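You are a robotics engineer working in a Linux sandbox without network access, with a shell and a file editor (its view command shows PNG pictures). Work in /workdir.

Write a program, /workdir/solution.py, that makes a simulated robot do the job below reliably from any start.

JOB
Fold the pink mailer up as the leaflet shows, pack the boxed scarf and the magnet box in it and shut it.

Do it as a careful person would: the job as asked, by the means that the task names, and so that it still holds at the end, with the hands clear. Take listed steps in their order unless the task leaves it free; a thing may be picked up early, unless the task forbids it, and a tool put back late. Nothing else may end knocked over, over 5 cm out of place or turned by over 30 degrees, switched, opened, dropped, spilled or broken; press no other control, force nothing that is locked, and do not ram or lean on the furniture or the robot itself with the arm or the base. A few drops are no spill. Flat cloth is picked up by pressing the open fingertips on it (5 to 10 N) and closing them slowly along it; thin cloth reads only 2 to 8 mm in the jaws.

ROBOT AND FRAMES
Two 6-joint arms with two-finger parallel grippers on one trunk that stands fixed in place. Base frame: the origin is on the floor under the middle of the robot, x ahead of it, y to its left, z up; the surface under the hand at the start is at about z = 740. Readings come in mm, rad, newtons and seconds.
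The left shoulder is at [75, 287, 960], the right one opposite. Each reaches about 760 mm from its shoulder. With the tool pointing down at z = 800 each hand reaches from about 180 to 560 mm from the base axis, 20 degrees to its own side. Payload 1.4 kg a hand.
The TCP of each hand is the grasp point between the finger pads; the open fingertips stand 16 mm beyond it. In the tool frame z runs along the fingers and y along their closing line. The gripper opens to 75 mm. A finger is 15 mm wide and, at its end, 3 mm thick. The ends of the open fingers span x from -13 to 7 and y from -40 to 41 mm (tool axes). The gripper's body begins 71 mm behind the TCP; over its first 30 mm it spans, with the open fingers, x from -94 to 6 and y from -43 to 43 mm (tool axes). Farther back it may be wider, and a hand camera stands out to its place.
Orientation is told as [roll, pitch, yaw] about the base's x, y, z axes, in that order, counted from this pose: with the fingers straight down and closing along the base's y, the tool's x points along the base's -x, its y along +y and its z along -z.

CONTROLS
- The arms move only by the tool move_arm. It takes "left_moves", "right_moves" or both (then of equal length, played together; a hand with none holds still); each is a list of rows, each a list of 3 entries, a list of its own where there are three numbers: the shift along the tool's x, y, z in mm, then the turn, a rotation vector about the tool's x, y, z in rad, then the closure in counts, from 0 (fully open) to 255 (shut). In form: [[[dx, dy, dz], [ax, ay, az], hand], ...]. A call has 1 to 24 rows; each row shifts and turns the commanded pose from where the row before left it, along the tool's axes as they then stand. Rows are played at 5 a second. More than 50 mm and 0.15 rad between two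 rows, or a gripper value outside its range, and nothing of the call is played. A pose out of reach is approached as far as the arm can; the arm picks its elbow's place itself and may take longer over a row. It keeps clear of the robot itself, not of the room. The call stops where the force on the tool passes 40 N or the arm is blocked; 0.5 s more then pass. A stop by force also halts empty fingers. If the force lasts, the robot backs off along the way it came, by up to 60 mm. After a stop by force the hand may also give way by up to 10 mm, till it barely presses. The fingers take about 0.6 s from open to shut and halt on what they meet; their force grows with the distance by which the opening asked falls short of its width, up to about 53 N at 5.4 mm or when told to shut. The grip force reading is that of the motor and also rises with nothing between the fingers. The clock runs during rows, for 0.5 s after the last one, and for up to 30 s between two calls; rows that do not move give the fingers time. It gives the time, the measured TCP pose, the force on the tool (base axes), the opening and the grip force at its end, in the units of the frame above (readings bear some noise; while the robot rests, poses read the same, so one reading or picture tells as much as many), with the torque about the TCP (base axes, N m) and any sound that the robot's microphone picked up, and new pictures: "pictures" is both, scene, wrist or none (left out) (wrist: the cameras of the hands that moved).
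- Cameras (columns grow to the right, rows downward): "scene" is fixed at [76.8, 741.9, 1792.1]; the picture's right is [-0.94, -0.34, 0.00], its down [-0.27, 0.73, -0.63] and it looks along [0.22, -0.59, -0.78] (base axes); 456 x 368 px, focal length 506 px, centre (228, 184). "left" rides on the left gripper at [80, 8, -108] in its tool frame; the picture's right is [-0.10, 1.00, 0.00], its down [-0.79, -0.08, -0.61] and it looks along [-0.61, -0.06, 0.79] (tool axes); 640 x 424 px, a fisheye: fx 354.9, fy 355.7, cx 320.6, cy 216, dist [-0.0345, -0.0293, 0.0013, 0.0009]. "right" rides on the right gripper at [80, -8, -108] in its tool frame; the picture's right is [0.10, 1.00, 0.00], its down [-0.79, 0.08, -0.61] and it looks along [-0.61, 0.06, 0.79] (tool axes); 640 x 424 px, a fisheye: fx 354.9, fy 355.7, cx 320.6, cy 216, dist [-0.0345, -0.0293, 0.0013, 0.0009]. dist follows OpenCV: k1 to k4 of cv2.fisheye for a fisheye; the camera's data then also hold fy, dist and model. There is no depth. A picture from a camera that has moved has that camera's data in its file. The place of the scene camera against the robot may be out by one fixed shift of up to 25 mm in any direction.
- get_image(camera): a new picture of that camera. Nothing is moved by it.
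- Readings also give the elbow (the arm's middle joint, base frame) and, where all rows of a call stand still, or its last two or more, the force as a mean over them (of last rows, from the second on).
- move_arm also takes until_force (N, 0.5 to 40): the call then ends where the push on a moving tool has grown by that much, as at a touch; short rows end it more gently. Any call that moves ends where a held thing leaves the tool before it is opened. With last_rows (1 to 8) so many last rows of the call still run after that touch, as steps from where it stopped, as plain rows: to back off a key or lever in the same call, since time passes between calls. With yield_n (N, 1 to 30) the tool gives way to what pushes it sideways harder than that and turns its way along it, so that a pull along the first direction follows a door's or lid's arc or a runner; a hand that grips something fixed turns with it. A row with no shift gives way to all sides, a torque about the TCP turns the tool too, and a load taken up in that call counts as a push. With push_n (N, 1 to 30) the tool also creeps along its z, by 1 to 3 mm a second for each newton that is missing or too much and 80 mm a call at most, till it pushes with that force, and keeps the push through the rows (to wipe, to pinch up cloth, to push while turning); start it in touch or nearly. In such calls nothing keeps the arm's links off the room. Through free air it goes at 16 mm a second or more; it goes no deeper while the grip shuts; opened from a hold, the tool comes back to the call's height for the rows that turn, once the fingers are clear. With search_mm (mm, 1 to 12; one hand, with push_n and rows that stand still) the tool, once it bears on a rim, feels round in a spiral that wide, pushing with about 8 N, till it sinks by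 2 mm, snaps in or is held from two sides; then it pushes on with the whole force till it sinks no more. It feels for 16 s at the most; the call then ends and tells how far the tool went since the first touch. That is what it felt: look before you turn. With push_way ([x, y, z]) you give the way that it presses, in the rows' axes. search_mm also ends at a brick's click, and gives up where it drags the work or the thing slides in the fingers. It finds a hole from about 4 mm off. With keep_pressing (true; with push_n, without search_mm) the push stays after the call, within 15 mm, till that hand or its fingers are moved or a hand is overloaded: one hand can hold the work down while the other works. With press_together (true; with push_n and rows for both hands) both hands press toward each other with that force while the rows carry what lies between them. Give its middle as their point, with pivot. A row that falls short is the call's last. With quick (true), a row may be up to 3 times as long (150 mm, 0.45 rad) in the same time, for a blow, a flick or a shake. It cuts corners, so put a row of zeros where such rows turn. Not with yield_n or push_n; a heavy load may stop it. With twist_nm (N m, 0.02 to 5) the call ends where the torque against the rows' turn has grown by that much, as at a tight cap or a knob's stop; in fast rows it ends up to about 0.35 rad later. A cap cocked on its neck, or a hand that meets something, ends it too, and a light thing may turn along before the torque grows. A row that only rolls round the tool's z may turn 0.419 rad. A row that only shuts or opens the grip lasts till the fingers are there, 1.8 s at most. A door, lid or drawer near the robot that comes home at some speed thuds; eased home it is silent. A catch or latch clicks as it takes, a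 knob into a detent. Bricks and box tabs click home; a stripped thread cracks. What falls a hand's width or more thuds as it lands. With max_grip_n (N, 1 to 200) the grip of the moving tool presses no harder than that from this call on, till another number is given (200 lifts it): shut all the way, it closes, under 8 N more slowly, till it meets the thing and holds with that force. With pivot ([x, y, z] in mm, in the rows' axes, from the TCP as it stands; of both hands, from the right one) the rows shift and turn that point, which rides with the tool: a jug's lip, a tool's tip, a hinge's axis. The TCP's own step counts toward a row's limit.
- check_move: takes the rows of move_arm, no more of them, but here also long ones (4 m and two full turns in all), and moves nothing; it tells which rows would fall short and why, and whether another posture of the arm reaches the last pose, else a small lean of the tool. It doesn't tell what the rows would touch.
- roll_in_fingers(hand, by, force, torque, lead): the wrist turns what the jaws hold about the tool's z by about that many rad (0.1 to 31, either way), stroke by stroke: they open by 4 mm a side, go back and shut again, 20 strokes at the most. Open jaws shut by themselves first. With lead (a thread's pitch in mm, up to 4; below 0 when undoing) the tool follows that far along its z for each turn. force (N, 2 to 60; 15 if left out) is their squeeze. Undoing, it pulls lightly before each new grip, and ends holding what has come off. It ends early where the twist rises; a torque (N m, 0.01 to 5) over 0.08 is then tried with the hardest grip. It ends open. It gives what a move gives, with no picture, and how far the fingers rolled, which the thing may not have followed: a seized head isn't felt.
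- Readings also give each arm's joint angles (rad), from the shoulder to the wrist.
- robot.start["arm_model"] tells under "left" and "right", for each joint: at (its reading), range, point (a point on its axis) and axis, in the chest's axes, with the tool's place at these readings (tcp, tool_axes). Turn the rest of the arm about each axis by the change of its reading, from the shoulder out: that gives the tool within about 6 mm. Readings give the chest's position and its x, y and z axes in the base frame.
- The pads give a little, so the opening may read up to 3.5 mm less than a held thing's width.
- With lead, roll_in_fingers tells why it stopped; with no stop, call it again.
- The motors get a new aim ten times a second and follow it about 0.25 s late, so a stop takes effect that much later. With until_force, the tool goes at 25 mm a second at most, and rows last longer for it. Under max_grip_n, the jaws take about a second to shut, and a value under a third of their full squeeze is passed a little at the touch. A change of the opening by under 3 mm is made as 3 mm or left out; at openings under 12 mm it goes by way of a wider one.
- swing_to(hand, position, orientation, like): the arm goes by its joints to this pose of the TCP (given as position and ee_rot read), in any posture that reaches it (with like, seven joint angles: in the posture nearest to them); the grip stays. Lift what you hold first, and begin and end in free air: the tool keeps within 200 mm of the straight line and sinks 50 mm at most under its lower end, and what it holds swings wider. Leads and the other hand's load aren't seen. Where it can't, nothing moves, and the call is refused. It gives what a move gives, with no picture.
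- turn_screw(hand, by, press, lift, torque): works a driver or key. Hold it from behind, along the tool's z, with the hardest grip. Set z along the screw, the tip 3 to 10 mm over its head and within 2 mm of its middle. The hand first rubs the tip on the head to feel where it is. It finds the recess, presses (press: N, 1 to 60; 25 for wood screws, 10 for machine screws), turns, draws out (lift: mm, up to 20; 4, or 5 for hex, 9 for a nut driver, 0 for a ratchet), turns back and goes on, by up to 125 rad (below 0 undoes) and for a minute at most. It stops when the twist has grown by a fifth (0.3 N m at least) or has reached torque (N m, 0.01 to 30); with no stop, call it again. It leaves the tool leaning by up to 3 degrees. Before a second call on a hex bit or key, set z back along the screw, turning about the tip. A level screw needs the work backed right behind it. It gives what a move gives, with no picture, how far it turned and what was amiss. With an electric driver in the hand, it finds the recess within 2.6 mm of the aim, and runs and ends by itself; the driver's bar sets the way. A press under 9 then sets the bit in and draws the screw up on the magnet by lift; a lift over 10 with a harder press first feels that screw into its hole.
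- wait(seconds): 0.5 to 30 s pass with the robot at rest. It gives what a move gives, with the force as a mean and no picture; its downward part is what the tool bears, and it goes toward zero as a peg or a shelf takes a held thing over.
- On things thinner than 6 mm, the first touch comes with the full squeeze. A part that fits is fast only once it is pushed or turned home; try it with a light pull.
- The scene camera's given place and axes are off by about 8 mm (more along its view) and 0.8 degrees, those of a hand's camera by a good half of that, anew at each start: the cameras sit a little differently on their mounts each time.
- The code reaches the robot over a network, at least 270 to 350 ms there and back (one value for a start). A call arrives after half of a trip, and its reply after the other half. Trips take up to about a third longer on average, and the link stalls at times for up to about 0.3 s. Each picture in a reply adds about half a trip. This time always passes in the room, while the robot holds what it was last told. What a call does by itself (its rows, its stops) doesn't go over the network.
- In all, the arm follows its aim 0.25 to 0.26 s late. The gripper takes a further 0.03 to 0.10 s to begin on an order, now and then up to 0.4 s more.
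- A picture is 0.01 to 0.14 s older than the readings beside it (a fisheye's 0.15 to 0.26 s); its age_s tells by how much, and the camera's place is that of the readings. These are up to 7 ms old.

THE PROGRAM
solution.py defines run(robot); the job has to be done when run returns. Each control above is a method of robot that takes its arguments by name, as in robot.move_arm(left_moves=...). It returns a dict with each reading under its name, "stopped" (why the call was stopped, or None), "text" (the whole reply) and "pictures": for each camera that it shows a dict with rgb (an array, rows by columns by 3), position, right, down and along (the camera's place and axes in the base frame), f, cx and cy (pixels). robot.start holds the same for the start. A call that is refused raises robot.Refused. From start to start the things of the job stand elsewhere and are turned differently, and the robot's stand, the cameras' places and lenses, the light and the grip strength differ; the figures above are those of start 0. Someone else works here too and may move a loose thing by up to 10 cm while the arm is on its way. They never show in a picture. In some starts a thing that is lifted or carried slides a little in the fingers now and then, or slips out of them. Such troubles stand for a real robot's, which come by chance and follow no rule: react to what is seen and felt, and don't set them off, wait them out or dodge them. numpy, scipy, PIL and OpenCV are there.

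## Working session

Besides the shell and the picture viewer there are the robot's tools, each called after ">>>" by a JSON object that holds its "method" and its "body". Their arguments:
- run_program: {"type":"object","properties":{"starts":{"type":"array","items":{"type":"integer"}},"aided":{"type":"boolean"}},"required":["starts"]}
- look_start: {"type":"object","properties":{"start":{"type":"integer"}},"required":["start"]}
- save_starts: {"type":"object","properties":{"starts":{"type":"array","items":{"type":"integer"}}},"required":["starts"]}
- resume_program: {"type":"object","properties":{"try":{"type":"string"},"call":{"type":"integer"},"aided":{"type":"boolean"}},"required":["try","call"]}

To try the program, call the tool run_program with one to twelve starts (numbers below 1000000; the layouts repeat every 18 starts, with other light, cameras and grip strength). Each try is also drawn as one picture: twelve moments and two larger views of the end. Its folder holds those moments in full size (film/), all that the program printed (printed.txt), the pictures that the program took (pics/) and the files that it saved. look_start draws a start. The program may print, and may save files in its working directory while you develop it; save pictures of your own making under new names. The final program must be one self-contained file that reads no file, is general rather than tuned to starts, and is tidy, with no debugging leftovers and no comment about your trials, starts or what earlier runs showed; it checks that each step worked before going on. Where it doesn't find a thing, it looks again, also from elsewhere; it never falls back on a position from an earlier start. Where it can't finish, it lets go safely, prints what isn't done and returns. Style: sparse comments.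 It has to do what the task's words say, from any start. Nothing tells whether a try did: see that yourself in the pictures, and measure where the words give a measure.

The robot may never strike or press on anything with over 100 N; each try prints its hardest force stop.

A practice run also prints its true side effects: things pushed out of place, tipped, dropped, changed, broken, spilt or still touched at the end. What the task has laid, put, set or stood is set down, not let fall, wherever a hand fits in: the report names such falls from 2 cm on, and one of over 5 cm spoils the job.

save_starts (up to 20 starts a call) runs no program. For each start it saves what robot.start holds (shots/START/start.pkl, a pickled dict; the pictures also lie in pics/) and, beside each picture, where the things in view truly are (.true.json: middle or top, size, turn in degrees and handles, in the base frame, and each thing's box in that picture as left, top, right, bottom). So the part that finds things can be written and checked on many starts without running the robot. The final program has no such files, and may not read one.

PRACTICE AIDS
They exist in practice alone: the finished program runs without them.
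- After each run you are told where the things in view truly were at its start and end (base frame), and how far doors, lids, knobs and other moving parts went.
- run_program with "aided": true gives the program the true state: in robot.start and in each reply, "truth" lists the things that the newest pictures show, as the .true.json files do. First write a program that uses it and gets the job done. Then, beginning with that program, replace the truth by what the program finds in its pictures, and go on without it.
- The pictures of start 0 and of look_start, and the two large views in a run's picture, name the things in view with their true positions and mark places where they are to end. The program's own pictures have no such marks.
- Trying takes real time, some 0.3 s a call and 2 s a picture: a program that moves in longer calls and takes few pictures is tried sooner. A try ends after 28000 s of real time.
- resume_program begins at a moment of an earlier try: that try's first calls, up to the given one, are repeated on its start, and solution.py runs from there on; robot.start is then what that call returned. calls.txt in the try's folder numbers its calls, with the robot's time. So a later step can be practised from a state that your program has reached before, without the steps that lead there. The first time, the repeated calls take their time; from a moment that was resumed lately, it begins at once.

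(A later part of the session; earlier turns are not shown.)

View /workdir/tmp/a.png

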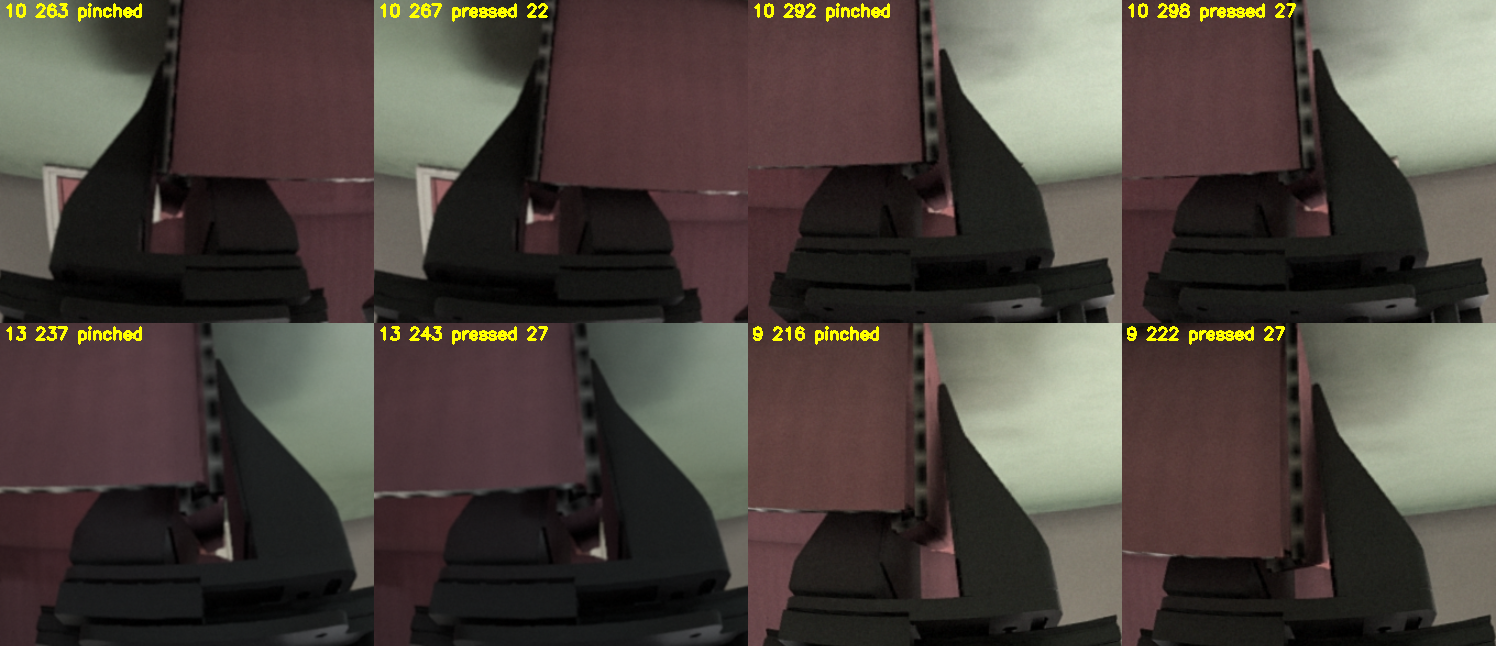

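```bash
cd /workdir && wc -l dev/*.py && cat dev/job.py
```

```text
    63 dev/base1.py
    33 dev/cam.py
    54 dev/clear.py
   117 dev/dev.py
    47 dev/exp.py
   313 dev/eye.py
     6 dev/film.py
    27 dev/fork.py
    13 dev/hdr.py
     4 dev/ids.py
   570 dev/job.py
    93 dev/kin.py
    55 dev/model.py
     8 dev/off.py
    14 dev/rep.py
   233 dev/rig.py
    13 dev/sheet.py
   207 dev/sim.py
    85 dev/track0.py
     9 dev/try.py
    29 dev/var.py
    25 dev/x1.py
    64 dev/x2.py
    80 dev/x3.py
    89 dev/x4.py
    65 dev/x5.py
    70 dev/x6.py
    28 dev/x7.py
    47 dev/x8.py
    31 dev/x9.py
  2492 total


WORK_X = 408
CARRY_LEAN = 12
FINE = False


def span(a, b, step):
    return np.linspace(a, b, 1 + max(1, math.ceil(abs(b - a) / step)))


def along(table, t):
    """The columns of a table of rows, interpolated at t on its first column."""
    table = np.array(table, float)
    return [np.interp(t, table[:, 0], column) for column in table.T[1:]]


def wall_axes(end, wall, ear=0):
    """Up a wall (end: -1 front, 1 back), out along its ear, and the ear's inward normal."""
    (c, s), (C, S) = cs(wall), cs(ear)
    inward, side = vec(-end * s, 0, c), vec(0, 1, 0)
    return vec(end * c, 0, s), C * side + S * inward, C * inward - S * side


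def ear_point(end, wall, ear, up, out, off=0):
    u, d, n = wall_axes(end, wall, ear)
    return vec(WALL_X * end, EAR_Y, CARD / 2) + up * u + out * d - off * n


def ear_pinch(end, table, wall, camera_up=False, opening=0):
    """The tool on an ear; the table's rows are wall angle, ear angle, slant of the fingers, up and out."""
    ear, slant, up, out = along(table, wall)
    u, d, _ = wall_axes(end, wall, ear)
    c, s = cs(slant)
    return tool(ear_point(end, wall, ear, up, out), -(c * d + s * u), (c * u - s * d) * (1 if camera_up else -1),
                TIP + [0, max(0, opening / 2 - 2), 0])


BACK_ARC = [(0, 42, -5, 38, 23), (20, 42, 10, 38, 23), (58, 38, 28, 38, 24), (80, 15, 29, 39, 24),
            (100, -15, 29, 39, 24), (130, -24, 29, 39, 24), (158, -35, 29, 39, 24)]
FRONT_LIFT = [(0, 42, 0, 38, 16), (30, 42, 18, 39, 16), (70, 28, 42, 41, 16), (95, 12, 46, 42, 16)]
FRONT_ARC = [(50, 20, 32, 38, 14), (70, 15, 32, 38, 14), (95, -10, 32, 38, 14), (130, -22, 32, 38, 14),
             (165, -38, 32, 37, 14)]
EAR_LIFT = [(6, 0), (14, 1), (24, 5), (32, 9.5), (38, 15)]
SIDE_LIFT = [(6, 0), (14, 0), (34, -2), (48, 2), (58, 8), (70, 16), (82, 27)]
# ear angle, then the tool's ahead, inward and camera bearing
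SWEEP = {-1: [(-25, 25, 34, 247), (20, 25, 27, 245), (60, 20, 26, 243), (100, 10, 26, 240), (150, -11, 28, 249)],
         1: [(-50, -2, 28, 208), (20, -2, 30, 232), (50, 13, 36, 240), (100, 25, 42, 243), (150, 35, 44, 246)]}
# the inner fingertip's x, y and z, the tool's ahead and inward lean and the opening
ROLL = [(-13, 199, 7, 27, 38, 0), (-13, 192, 20, 27, 38, 0), (-13, 181, 41, 27, 38, 0), (-13, 163, 63, 27, 38, 14),
        (-13, 141, 79, 27, 36, 40), (-13, 119, 89, 27, 34, 64), (-13, 96, 94, 27, 32, 64), (-13, 76, 91, 27, 32, 64),
        (-13, 62, 83, 27, 32, 64), (-13, 53, 71, 27, 30, 64), (-13, 50, 57, 27, 24, 62), (-13, 53, 44, 27, 16, 54),
        (-13, 60, 32, 27, 12, 42), (-9, 62, 21, 30, 6, 36), (-6, 65, 13, 31, 0, 30)]
PINCH = [(-6, 70, 15, 31, 0, 22), (-6, 75, 18, 31, 0, 14), (-6, 80, 22, 31, 0, 8)]
ITEMS = {'boxed scarf': (120, 54, 18), 'magnet box': (72, 46, 16)}


def astride(x, y, z, ahead=27, inward=0, opening=0):
    return pose((x, y, z), ahead, inward, 180, TIP - [0, opening / 2, 0])


def flap(name, back, lid, angle):
    """A flap of the lid as a frame: origin on its crease, x along the lid, y outward, z into the box."""
    F = fold({'back': back, 'lid': lid, name: angle})[name]
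    origin = {'wingL': (115.3, WING_Y), 'tuck': (219.7, 0), 'lid': (115.3, 0)}[name]
    return F @ frame(p=[*origin, CARD / 2])


def flap_pinch(F, x, y, slant):
    c, s = cs(slant)
    return F @ tool((x, y, 0), vec(-c, -s, 0), vec(-s, c, 0))


class Job(Rig):
    def picture(self, arm):
        return View(self.robot.get_image(camera=arm.name)['pictures'][arm.name])

    def survey(self):
        self.mailer = frame(p=(WORK_X, 0, TABLE))
        views = [View(picture) for picture in self.robot.start['pictures'].values()]
        move, _ = seek([Shade(view, inv(self.mailer) @ view.pose) for view in views], self.angles, 210, (-24, 0, 24))
        self.mailer = self.mailer @ move
        self.calibrate()

    def calibrate(self):
        over = pose((-30, 110, 110), 10, 15, 180)
        shots = {arm: [] for arm in self.arms}
        for opening in (75, 0):
            self.go({arm: [over] for arm in self.arms}, opening=opening, still=4)
            for arm in self.arms:
                shots[arm].append((self.picture(arm), arm.opening))
        for arm in self.arms:
            arm.lens = find_lens(arm.s, shots[arm])
            self.look(arm)

    def park(self, *arms):
        self.go({arm: [pose((-50, 220, 130), 10, 20, 150)] for arm in arms})

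    def hold(self, arm, x, y, ahead, inward, camera, force=20, short=0):
        """Press the floor down; short keeps the wrist in front of the upright lid on the way there."""
        def at(z, short=0):
            return pose((x - short, y, z), ahead, inward, camera)
        arm.go(shifted(at(105, short), (-15, 40, 0)), at(80, short), at(20, short), at(20), opening=0, still=2)
        self.look(arm)
        arm.settle(at(9), tries=1, near=2)
        for less in (0, 3, 6):
            arm.press(5, rows=4)
            if arm.press(force - less, rows=6, keep_pressing=True):
                return
        raise Trouble('the mailer could not be held down')

    def unhold(self, arm):
        arm.rise(20)
        T = arm.pose()
        arm.go(shifted(T, (-10, 10, 70)), shifted(T, (-25, 90, 95)))
        self.park(arm)

    def pry(self, arm, x, edge, lift, ahead, preload, opening=75):
        """Lift a flap off the table by the friction of one finger pad on its cut edge; lift has rows of up, inward."""
        def at(gap, z):
            return pose((x, edge + gap, z), ahead, 7, 188, vec(7, opening / 2, 14.5))
        arm.go(at(25, 85), at(10, 60), at(7, 13), opening=opening, still=2)
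        self.look(arm)
        arm.settle(at(4, 4), tries=1)
        arm.press(7, rows=5)
        self.note(arm, 'down', False)
        arm.press(3, by=(0, -preload, 0), rows=5)
        self.note(arm, 'preloaded', False)
        inward, top = self.mailer[:3, 1] * -arm.s, lift[-1][0]
        path = [shifted(arm.aim, inward * along(lift, up)[0] + UP * up) for up in span(6, top, 3.5)]
        self.play({arm: [(T, arm.grip) for T in path + path[-1:]]})
        self.note(arm, 'pried')
        arm.sag = np.zeros(6)
        arm.go(at(14, top + 2), still=1)
        arm.level(0)
        self.look(arm)

    def pry_ear(self, arm, end):
        for preload in (20, 26, 32):
            self.pry(arm, end * 80, 134.5, EAR_LIFT, 18 if end > 0 else 5, preload)
            if arm.angle('bear' if end > 0 else 'fear') > 10:
                return
        raise Trouble('an ear would not lift off the table')

    def take_ear(self, arm, at):
        T = at(0, 36)
        arm.go(shifted(T, (0, 62, 40)), opening=36)
        arm.settle(shifted(T, (0, 45, -3)), 1)
        self.look(arm)
        low = UP * (4 - apply(T, TIP + [0, 16, 0])[2])
        arm.settle(shifted(T, low + (0, 36, 0)), 1)
        arm.go(shifted(T, low + (0, 12, 0)), shifted(T, (0, -2, -1)), step=8, still=1)
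        arm.go(*[at(0, o) for o in (29, 22, 15, 8)], opening=(29, 22, 15, 8), still=1)
        arm.set_grip(0, rows=4, max_grip_n=25)
        self.note(arm, 'grip')

    def turn(self, arm, at, *stops):
        for a, b in zip(stops, stops[1:]):
            arm.go(*[at(t) for t in span(a, b, 4)[1:]], still=1)
            self.note(arm, f'turn {b}')

    def let_go(self, arm, T):
        self.drift = 15
        arm.set_grip(26, max_grip_n=200)
        arm.go(shifted(T, -T[:3, 2] * 50 + (0, 10, 0)), still=1)
        self.look(arm)
        arm.go(shifted(T, -T[:3, 2] * 70 + (-15, 35, 20)))

    def push_blank(self, end, x):
        """Both hands push on the side panels' edges at this end till the mailer's middle is at x, square."""
        def at(gap, z):
            return pose((end * (49.7 + gap), 186, z), 0, 33, 90)
        self.go({arm: [shifted(at(12, 70), (0, 25, 0)), at(12, 16)] for arm in self.arms}, opening=0, still=2)
        for arm in self.arms:
            self.look(arm)
            arm.settle(at(12, 5), tries=1, near=2)
        goal = frame(p=[x, self.mailer[1, 3], TABLE])
        way = {arm: goal @ arm.own(at(1.5, 0)) for arm in self.arms}
        self.press({arm: np.zeros(3) for arm in self.arms}, 2, rows=4)
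        for gain in (1, 1.2):
            by = {arm: (apply(way[arm], TIP) - apply(arm.in_base(), TIP)) * [gain, 0, 0] for arm in self.arms}
            self.press(by, 2, rows=3 + int(max(abs(b[0]) for b in by.values()) / 8))
        self.press({arm: vec(end * 16, 0, 0) for arm in self.arms}, 1, rows=3)
        self.mailer = goal
        for arm in self.arms:
            arm.rise(15)
        self.go({arm: [shifted(at(15, 70), (0, 25, 0))] for arm in self.arms}, still=1)
        for arm in self.arms:
            self.look(arm)

    def square(self, nearer_only=False):
        x, yaw = self.mailer[0, 3], math.degrees(math.asin(self.mailer[1, 0]))
        ahead = 186 * abs(cs(yaw)[1])
        if x > WORK_X + 12 or abs(yaw) > 5:
            self.push_blank(1, min(WORK_X, x - ahead))
        if self.mailer[0, 3] < WORK_X - 12 and not nearer_only:
            self.push_blank(-1, WORK_X)

    def worker(self):
        return self.left if self.mailer[1, 3] < 5 else self.right

    def back_wall(self):
        arm = self.worker()
        self.park(arm)
        self.hold(arm.other, -8, 42, 18, 20, 90)
        self.pry_ear(arm, 1)

        def at(wall, opening=0):
            tilt, yaw = along([(60, 0, 0), (80, 2, 0), (105, 2, 0), (125, 0, 4), (155, 0, 12)], wall)
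            return frame(rz(yaw) @ rx(tilt), UP * 1.5 * tilt) @ ear_pinch(1, BACK_ARC, wall, False, opening)
        self.take_ear(arm, at)
        self.turn(arm, at, 0, 40, 65)
        arm.set_grip(0, max_grip_n=200)
        self.turn(arm, at, 65, 92)
        self.unhold(arm.other)
        self.mailer = frame(p=[WORK_X, self.mailer[1, 3], TABLE])
        arm.go(at(100), step=10)
        self.turn(arm, at, 100, 140, 162)
        self.robot.wait(seconds=10)
        self.turn(arm, at, 162, 97)
        self.let_go(arm, at(97))

    def front_wall(self):
        arm = self.worker()
        self.park(arm)
        self.hold(arm.other, 14, 52, 5, 25, 76, short=58)
        self.pry_ear(arm, -1)

        def at(wall, opening=0):
            return ear_pinch(-1, FRONT_LIFT, wall, True, opening)
        self.take_ear(arm, at)
        self.turn(arm, at, 0, 60, 96, 65)
        self.let_go(arm, at(65))

    def front_over(self):
        arm = self.worker()

        def at(wall):
            return ear_pinch(-1, FRONT_ARC, wall)
        start = max(self.angles['front'], 50)
        T = at(start)
        arm.go(pose((-90, 170, 110), 10, 35, 150), shifted(T, -T[:3, 2] * 70), opening=34)
        arm.settle(shifted(T, -T[:3, 2] * 45), 1)
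        self.look(arm)
        arm.go(T, step=10, still=1)
        arm.set_grip(0, rows=4, max_grip_n=200)
        self.turn(arm, at, start, 120, 157)
        self.robot.wait(seconds=10)
        self.turn(arm, at, 157, 97)
        self.let_go(arm, at(97))

    def hold_floor(self, arm):
        self.hold(arm, -14, 51, 9, 23, 91)

    def sweep_ear(self, arm, end):
        wall, ear = ('back', 'bear') if end > 0 else ('front', 'fear')

        def at(angle):
            lean = along([(0, self.angles[wall]), (40, 86), (100, 86), (160, 78)], angle)[0]
            return pose(ear_point(end, lean, angle, 19, 32, 4.5), *along(SWEEP[end], angle))
        for _ in range(3):
            if self.angles[wall] < 76:
                self.nudge(arm, end)
            first = min(arm.angle(ear), 0) - 30
            wide = shifted(at(first), (end * 8, 42, 8))
            arm.go(pose((end * 25, 190, 110), 5, 28, 240), shifted(wide, (0, 20, 55)), wide, opening=0, still=2)
            self.look(arm)
            arm.settle(shifted(at(first), (end * 6, 26, 0)), tries=1, near=3)
            stops = (first, 20, 60, 110, 158) if FINE else (first, 158)
            for a, b in zip(stops, stops[1:]):
                arm.go(*[at(t) for t in span(a, b, 10)], step=12, still=2 if b < 150 else 10)
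                self.note(arm, f'swept {b}')
            arm.go(*[at(a) for a in span(158, 60, 14)[1:]])
            arm.go(shifted(at(60), (0, 45, 30)), shifted(at(60), (-10 * end, 65, 75)), still=1)
            self.look(arm)
            if arm.angle(ear) > 66:
                return
        raise Trouble('an ear would not stay folded in')

    def nudge(self, arm, end):
        """Push a wall upright from outside, the back one by the lid's wing."""
        def at(angle):
            if end < 0:
                return pose(ear_point(-1, angle, 0, 42, -12, 4.5), 22, 25, 245)
            F = fold({**self.angles, 'back': angle, 'wingL': arm.angle('wing')})
            return pose(apply(F['wingL'], [176, 113, -3]), -3, 42, 95)
        first = self.angles['back'] - 10 if end > 0 else self.angles['front'] - 22
        arm.go(pose((0, 200, 140), 5, 30, 170), shifted(at(first), (0, 55, 35)), at(first), opening=0, still=1)
        arm.go(*[at(a) for a in span(first, 97, 6)], step=10, still=1)
        self.note(arm, 'nudged')
        arm.go(*[at(a) for a in span(97, 68, 6)], shifted(at(68), (0, 55, 35)), step=15)
        arm.go(pose((0, 190, 120), 5, 30, 170), still=1)
        self.look(arm)

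    def roll_side(self, arm):
        for preload in (26, 30, 26, 34):
            self.pry(arm, -6, 214.7, SIDE_LIFT, 22, preload, opening=56)
            if 2 * arm.angle('outer') + arm.angle('top') + arm.angle('inner') > 6:
                break
        else:
            raise Trouble('a side would not lift off the table')
        arm.go(astride(-13, 238, 60, 27, 25), astride(-13, 232, 16, 27, 38), opening=0, still=2)
        self.look(arm)
        arm.settle(astride(-13, 224, 7, 27, 38), 1)
        for rows in (ROLL[:8], ROLL[8:]):
            arm.go(*[astride(*row) for row in rows], opening=[row[-1] for row in rows], step=10, still=1)
            self.note(arm, 'roll')
        self.heard = ''
        arm.go(*[astride(*row) for row in PINCH], opening=[row[-1] for row in PINCH], step=2, still=2)
        self.note(arm, 'pinched')
        for force in (12, 22, 27):
            arm.press(force, rows=6)
            self.note(arm, f'pressed {force}')
            if 'click' in self.heard:
                arm.press(14, rows=3, keep_pressing=True)
                return
        raise Trouble('a side did not latch')

    def take_wall(self, arm, x, ahead):
        def at(z, opening=34):
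            return astride(x, 85 - opening / 2, z, ahead, 0, opening)
        for _ in range(3):
            arm.go(shifted(at(115), (-15, 40, 0)), at(84), opening=34, still=2)
            self.look(arm)
            arm.settle(at(76), 1)
            arm.go(at(46), step=15, still=1)
            arm.set_grip(0, rows=4, max_grip_n=30)
            self.note(arm, 'wall held')
            if 6 < arm.opening < 14:
                return
            self.leave_wall(arm)
        raise Trouble('a side wall could not be gripped')

    def leave_wall(self, arm):
        arm.set_grip(26, rows=3, max_grip_n=200)
        arm.rise(24)
        T = arm.pose()
        arm.go(shifted(T, (-8, 0, 80 - apply(T, TIP)[2])), step=15, still=1)

    def lean_lid(self, arm):
        """Bend the lid back, to make room for the wrists over the box."""
        def at(lid):
            return pose(apply(flap('lid', 86, 0, lid), (80, 58, 3)), 46, 12, 170)
        self.leave_wall(arm)
        arm.go(*[at(a) for a in span(25, -44, 6)], opening=0, step=12, still=3)
        self.note(arm, 'lid leant')
        arm.go(at(-15), at(20), astride(-12, 85, 90, 31))

    def find(self, arm, name, around, reach):
        """The top of an item within reach of a point of the base frame, or None."""
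        view = self.picture(arm)
        hidden = gripper_mask(view, arm.lens, arm.opening)
        U, quality = spot(view, arm.in_base() @ arm.lens, hidden, ITEMS[name], around, reach)
        return U if quality > .42 else None

    def search(self, name):
        arms = self.arms if name == 'boxed scarf' else self.arms[::-1]
        for x, y, camera in ((-95, 300, 180), (-30, 400, 130), (-120, 170, 180)):
            for arm in arms:
                arm.go(pose((x, y, 220), 15, 5, camera), opening=75, still=2)
                U = self.find(arm, name, apply(self.mailer, (30, 270 * arm.s, ITEMS[name][2])), 280)
                if U is not None:
                    return U
                self.park(arm)
        raise Trouble(f'the {name} is nowhere to be seen')

    def pick(self, name):
        """Grip an item across its width and lift it a little; gives the arm, or None."""
        _, width, height = ITEMS[name]
        U = self.search(name)
        arm = self.left if apply(inv(self.mailer), U[:3, 3])[1] > 0 else self.right

        def at(up, out=0):
            V = arm.own(inv(self.mailer) @ U)
            bearing = (math.degrees(math.atan2(V[1, 0], V[0, 0])) - 35) % 180 + 35
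            return frame(rz(bearing - 90), V[:3, 3]) @ pose((0, out, up - height), 0, CARRY_LEAN, 90)
        for up, out in ((105, 25), (44, 0), (44, 0), (44, 0), (44, 0)):
            arm.settle(at(up, out), 1, near=4, opening=75)
            before, U = U, self.find(arm, name, vec(*U[:2, 3], TABLE + height), 130)
            if U is None or not out and np.linalg.norm(U[:2, 3] - before[:2, 3]) < 9:
                break
        if U is not None:
            arm.settle(at(30), 1)
            arm.go(at(4), step=9, still=2)
            arm.set_grip(0, rows=4, max_grip_n=30)
            self.note(arm, 'gripped')
            if abs(arm.opening - width) < 5:
                arm.go(at(20), step=10, still=1)
                if abs(arm.opening - width) < 5:
                    return arm
            arm.set_grip(75, max_grip_n=200)
        arm.rise(70)
        return None

    def place(self, arm, name, level):
        _, width, height = ITEMS[name]

        def at(up, y=0):
            return pose((2, y, up), 4, CARRY_LEAN, 90)
        if arm.tip()[1] > 200:
            arm.go(at(22, 200))
        arm.go(at(82, 185), at(82), still=2)
        self.look(arm)
        arm.settle(at(78), 1)
        if abs(arm.opening - width) < 5:
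            arm.go(at(level + 9), step=14, still=1)
            arm.press(4, rows=5)
            self.note(arm, 'down')
        arm.set_grip(width + 7, rows=3, max_grip_n=200)
        arm.rise(12)
        arm.go(at(78), step=15, still=1)
        self.look(arm)
        U = self.find(arm, name, apply(self.mailer, (0, 0, level + height)), 50)
        arm.go(at(100, 150))
        self.park(arm)
        return U is not None

    def pack(self, name, level):
        for _ in range(5):
            arm = self.pick(name)
            if arm and self.place(arm, name, level):
                return
        raise Trouble(f'the {name} could not be packed')

    def centre(self):
        """Slide the box by one wall to where both hands reach its lid well."""
        arm = self.left if self.mailer[1, 3] > 0 else self.right
        self.take_wall(arm, -6, 27)
        for self.mailer in between(self.mailer, frame(p=[WORK_X, 0, TABLE]), 70):
            arm.go(astride(-6, 85, 46, 27), step=12)
        arm.settle(astride(-6, 85, 46, 27), 1)
        self.drift = 15
        self.leave_wall(arm)
        self.look(arm)
        self.park(arm)

    def fold_wings(self):
        def at(back, lid, wing):
            return flap_pinch(flap('wingL', back, lid, wing), 62, 30, 48)
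        back, lid = self.angles['back'], self.angles['lid']

        def first(arm, away=0):
            T = at(back, lid, arm.angle('wing'))
            T = frame(at(88, -3, max(arm.angle('wing'), -5))[:3, :3], T[:3, 3])
            return shifted(T, -T[:3, 2] * away)
        self.go({arm: [first(arm, 75), first(arm, 50)] for arm in self.arms}, opening=50, still=2)
        for arm in self.arms:
            self.look(arm)
        back, lid = self.angles['back'], self.angles['lid']
        self.go({arm: [first(arm)] for arm in self.arms}, step=12, still=1)
        self.set_grips(0, rows=5, max_grip_n=25)
        for a, b in ((0, 50), (50, 85), (85, 45)):
            self.go({arm: [at(89, np.interp(w, (0, 50), (-4, 8)), w) for w in span(a, b, 6)] for arm in self.arms}, still=1)
            self.note(self.left, f'wings {b}')
        T = at(89, 8, 45)
        self.set_grips(30, max_grip_n=200)
        self.go({arm: [shifted(T, -T[:3, 2] * 55)] for arm in self.arms}, step=15, still=1)
        for arm in self.arms:
            self.look(arm)

    def crease_wings(self):
        """Swing each wing in with the near finger and squeeze it flat against the lid, which the far finger backs."""
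        def at(wing, away=0):
            c, s = cs(wing)
            opening = 30 * s + np.interp(wing, (100, 170), (12, 2))
            inward = np.interp(wing, (45, 90, 170), (0, WIN, 2))
            T = tool((72, WING_Y + 30 * c - inward + away, 30 * s + 1), vec(-cs(SLOT)[0], -cs(SLOT)[1], 0), vec(-1, 1, 0),
                     TIP - [0, opening / 2, 0])
            return flap('lid', self.angles['back'], 0, self.angles['lid']) @ T, opening
        self.go({arm: [at(45, 60)[0], at(45, 40)[0]] for arm in self.arms}, opening=at(45)[1], still=2)
        for arm in self.arms:
            self.look(arm)
        for arm in self.arms:
            arm.settle(at(45, 22)[0], 1)
        for a, b in ((45, 100), (100, 170)):
            poses, openings = zip(*[at(w) for w in span(a, b, 8)])
            self.go({arm: poses for arm in self.arms}, opening=openings, step=10, still=2)
            self.note(self.left, f'creased {b}')
        self.robot.wait(seconds=3)
        poses, openings = zip(*[at(w) for w in span(170, 125, 12)])
        self.go({arm: poses for arm in self.arms}, opening=openings)
        self.go({arm: [at(90, 22)[0], at(90, 60)[0]] for arm in self.arms}, opening=at(90)[1], step=12, still=1)
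        for arm in self.arms:
            self.look(arm)
        self.park(*self.arms)

    def fold_tuck(self, arm):
        self.hold_ridge(arm.other, -12, 16)

        def at(lid, tuck):
            return flap_pinch(flap('tuck', self.angles['back'], lid, tuck), 24, 40, 35)
        T = at(self.angles['lid'], self.angles['tuck'])
        arm.go(shifted(T, -T[:3, 2] * 60 + (0, 40, -10)), shifted(T, -T[:3, 2] * 55), opening=50, still=2)
        self.look(arm)
        lid, first = self.angles['lid'], self.angles['tuck']
        arm.go(at(lid, first), step=12, still=1)
        arm.set_grip(0, rows=4, max_grip_n=200)
        arm.go(*[at(np.interp(t, (first, 60), (lid, -8)), t) for t in span(first, TUCK_FOLD, 6)], still=2)
        self.note(arm, 'tuck')
        arm.go(*[at(np.interp(t, (50, 90), (3, -8)), t) for t in span(TUCK_FOLD, 50, 6)], still=1)
        T = at(3, 50)
        arm.set_grip(36)
        arm.go(shifted(T, -T[:3, 2] * 55), step=15, still=1)
        self.look(arm)

    def hold_ridge(self, arm, x, ahead):
        def at(z):
            return pose((x, 85, z), ahead, 24, 180)
        arm.go(shifted(at(100), (-10, 60, 0)), shifted(at(76), (0, 8, 0)), opening=0, still=2)
        self.look(arm)
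        arm.settle(at(69), 2)
        arm.press(5, rows=4)
        arm.press(RIDGE, by=(-ahead / 3, 8, 0), rows=5, keep_pressing=True)
        self.note(arm, 'ridge')

    def leave_ridge(self, arm):
        arm.rise(15)
        arm.go(shifted(arm.pose(), (-15, 50, 25)))
        self.park(arm)

    def tuck_in(self, arm):
        """Push the tuck flap in with the near finger and bring the lid down with the far one."""

        def near(point, opening=75, ahead=AHEAD):
            return pose(point, ahead, 18, 90, TIP - [0, opening / 2, 0])

        def on_tuck(lid, tuck):
            return apply(flap('tuck', 89, lid, tuck), (REACH, 22, -1.5))
        lid = self.angles['lid'] + self.angles['back'] - 89
        P = on_tuck(lid, self.angles['tuck'])
        arm.go(near(P + (0, 90, 50)), near(P + UP * 25), opening=75, still=2)
        self.look(arm)
        lid, first = self.angles['lid'] + self.angles['back'] - 89, self.angles['tuck']
        arm.settle(near(on_tuck(lid, first) + UP * 6), 1)
        arm.go(*[near(on_tuck(a, first)) for a in span(lid, LOW, 4)], step=8)
        self.note(arm, 'landed')
        arm.go(*[near(on_tuck(LOW, t) + (OVER * (t - first) / (SQUEEZE - first), 0, 0)) for t in span(first, SQUEEZE, 8)], step=8, still=2)
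        self.note(arm, 'pushed')
        for rows in (SQUEEZE_PATH[:2], SQUEEZE_PATH[2:4], SQUEEZE_PATH[4:]):
            arm.go(*[near((x, 22, z), *rest) for x, z, *rest in rows], opening=[row[2] for row in rows], step=5, still=1)
            self.note(arm, 'lowered')
        arm.go(near((-90, 22, 64), 68, 3), opening=68, step=5)
        arm.press(10, rows=8)
        self.note(arm, 'home')
        self.robot.wait(seconds=10)
        arm.rise(20)
        arm.go(near((-85, 30, 125), 66, 3), near((-80, 60, 140)), still=1)
        self.look(arm)
        self.park(arm)
        self.leave_ridge(arm.other)

    def shut_lid(self, arm):
        def at(z):
            return pose((-36, 12, z), 10, 10, 180)
        top = apply(flap('lid', 89, 0, self.angles['lid'] + self.angles['back'] - 89), (LID_L, 0, 0))[2]
        arm.go(at(top + 25), opening=40, still=2)
        self.look(arm)
        arm.go(at(66), step=6)
        arm.press(10, rows=8)
        self.note(arm, 'pressed')
        self.robot.wait(seconds=10)
        arm.rise(20)
        arm.go(shifted(at(120), (-20, 20, 0)), still=1)
        self.look(arm)
        self.park(arm)


VEE, SQUEEZE, TUCK_FOLD, RIDGE, AHEAD, REACH, LOW, OVER, DOWN = 44, 118, 104, 18, 24, 38, 50, 9, 28
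SQUEEZE_PATH = [(-29, 88, 60, 24), (-35, 82, 48, 24), (-40, 73, 44, 24), (-44, 61, 43, 24), (-54, 64, 48, 15), (-70, 67, 58, 7), (-82, 70, 66, 3)]
SLOT, WIN = 56, 8
```

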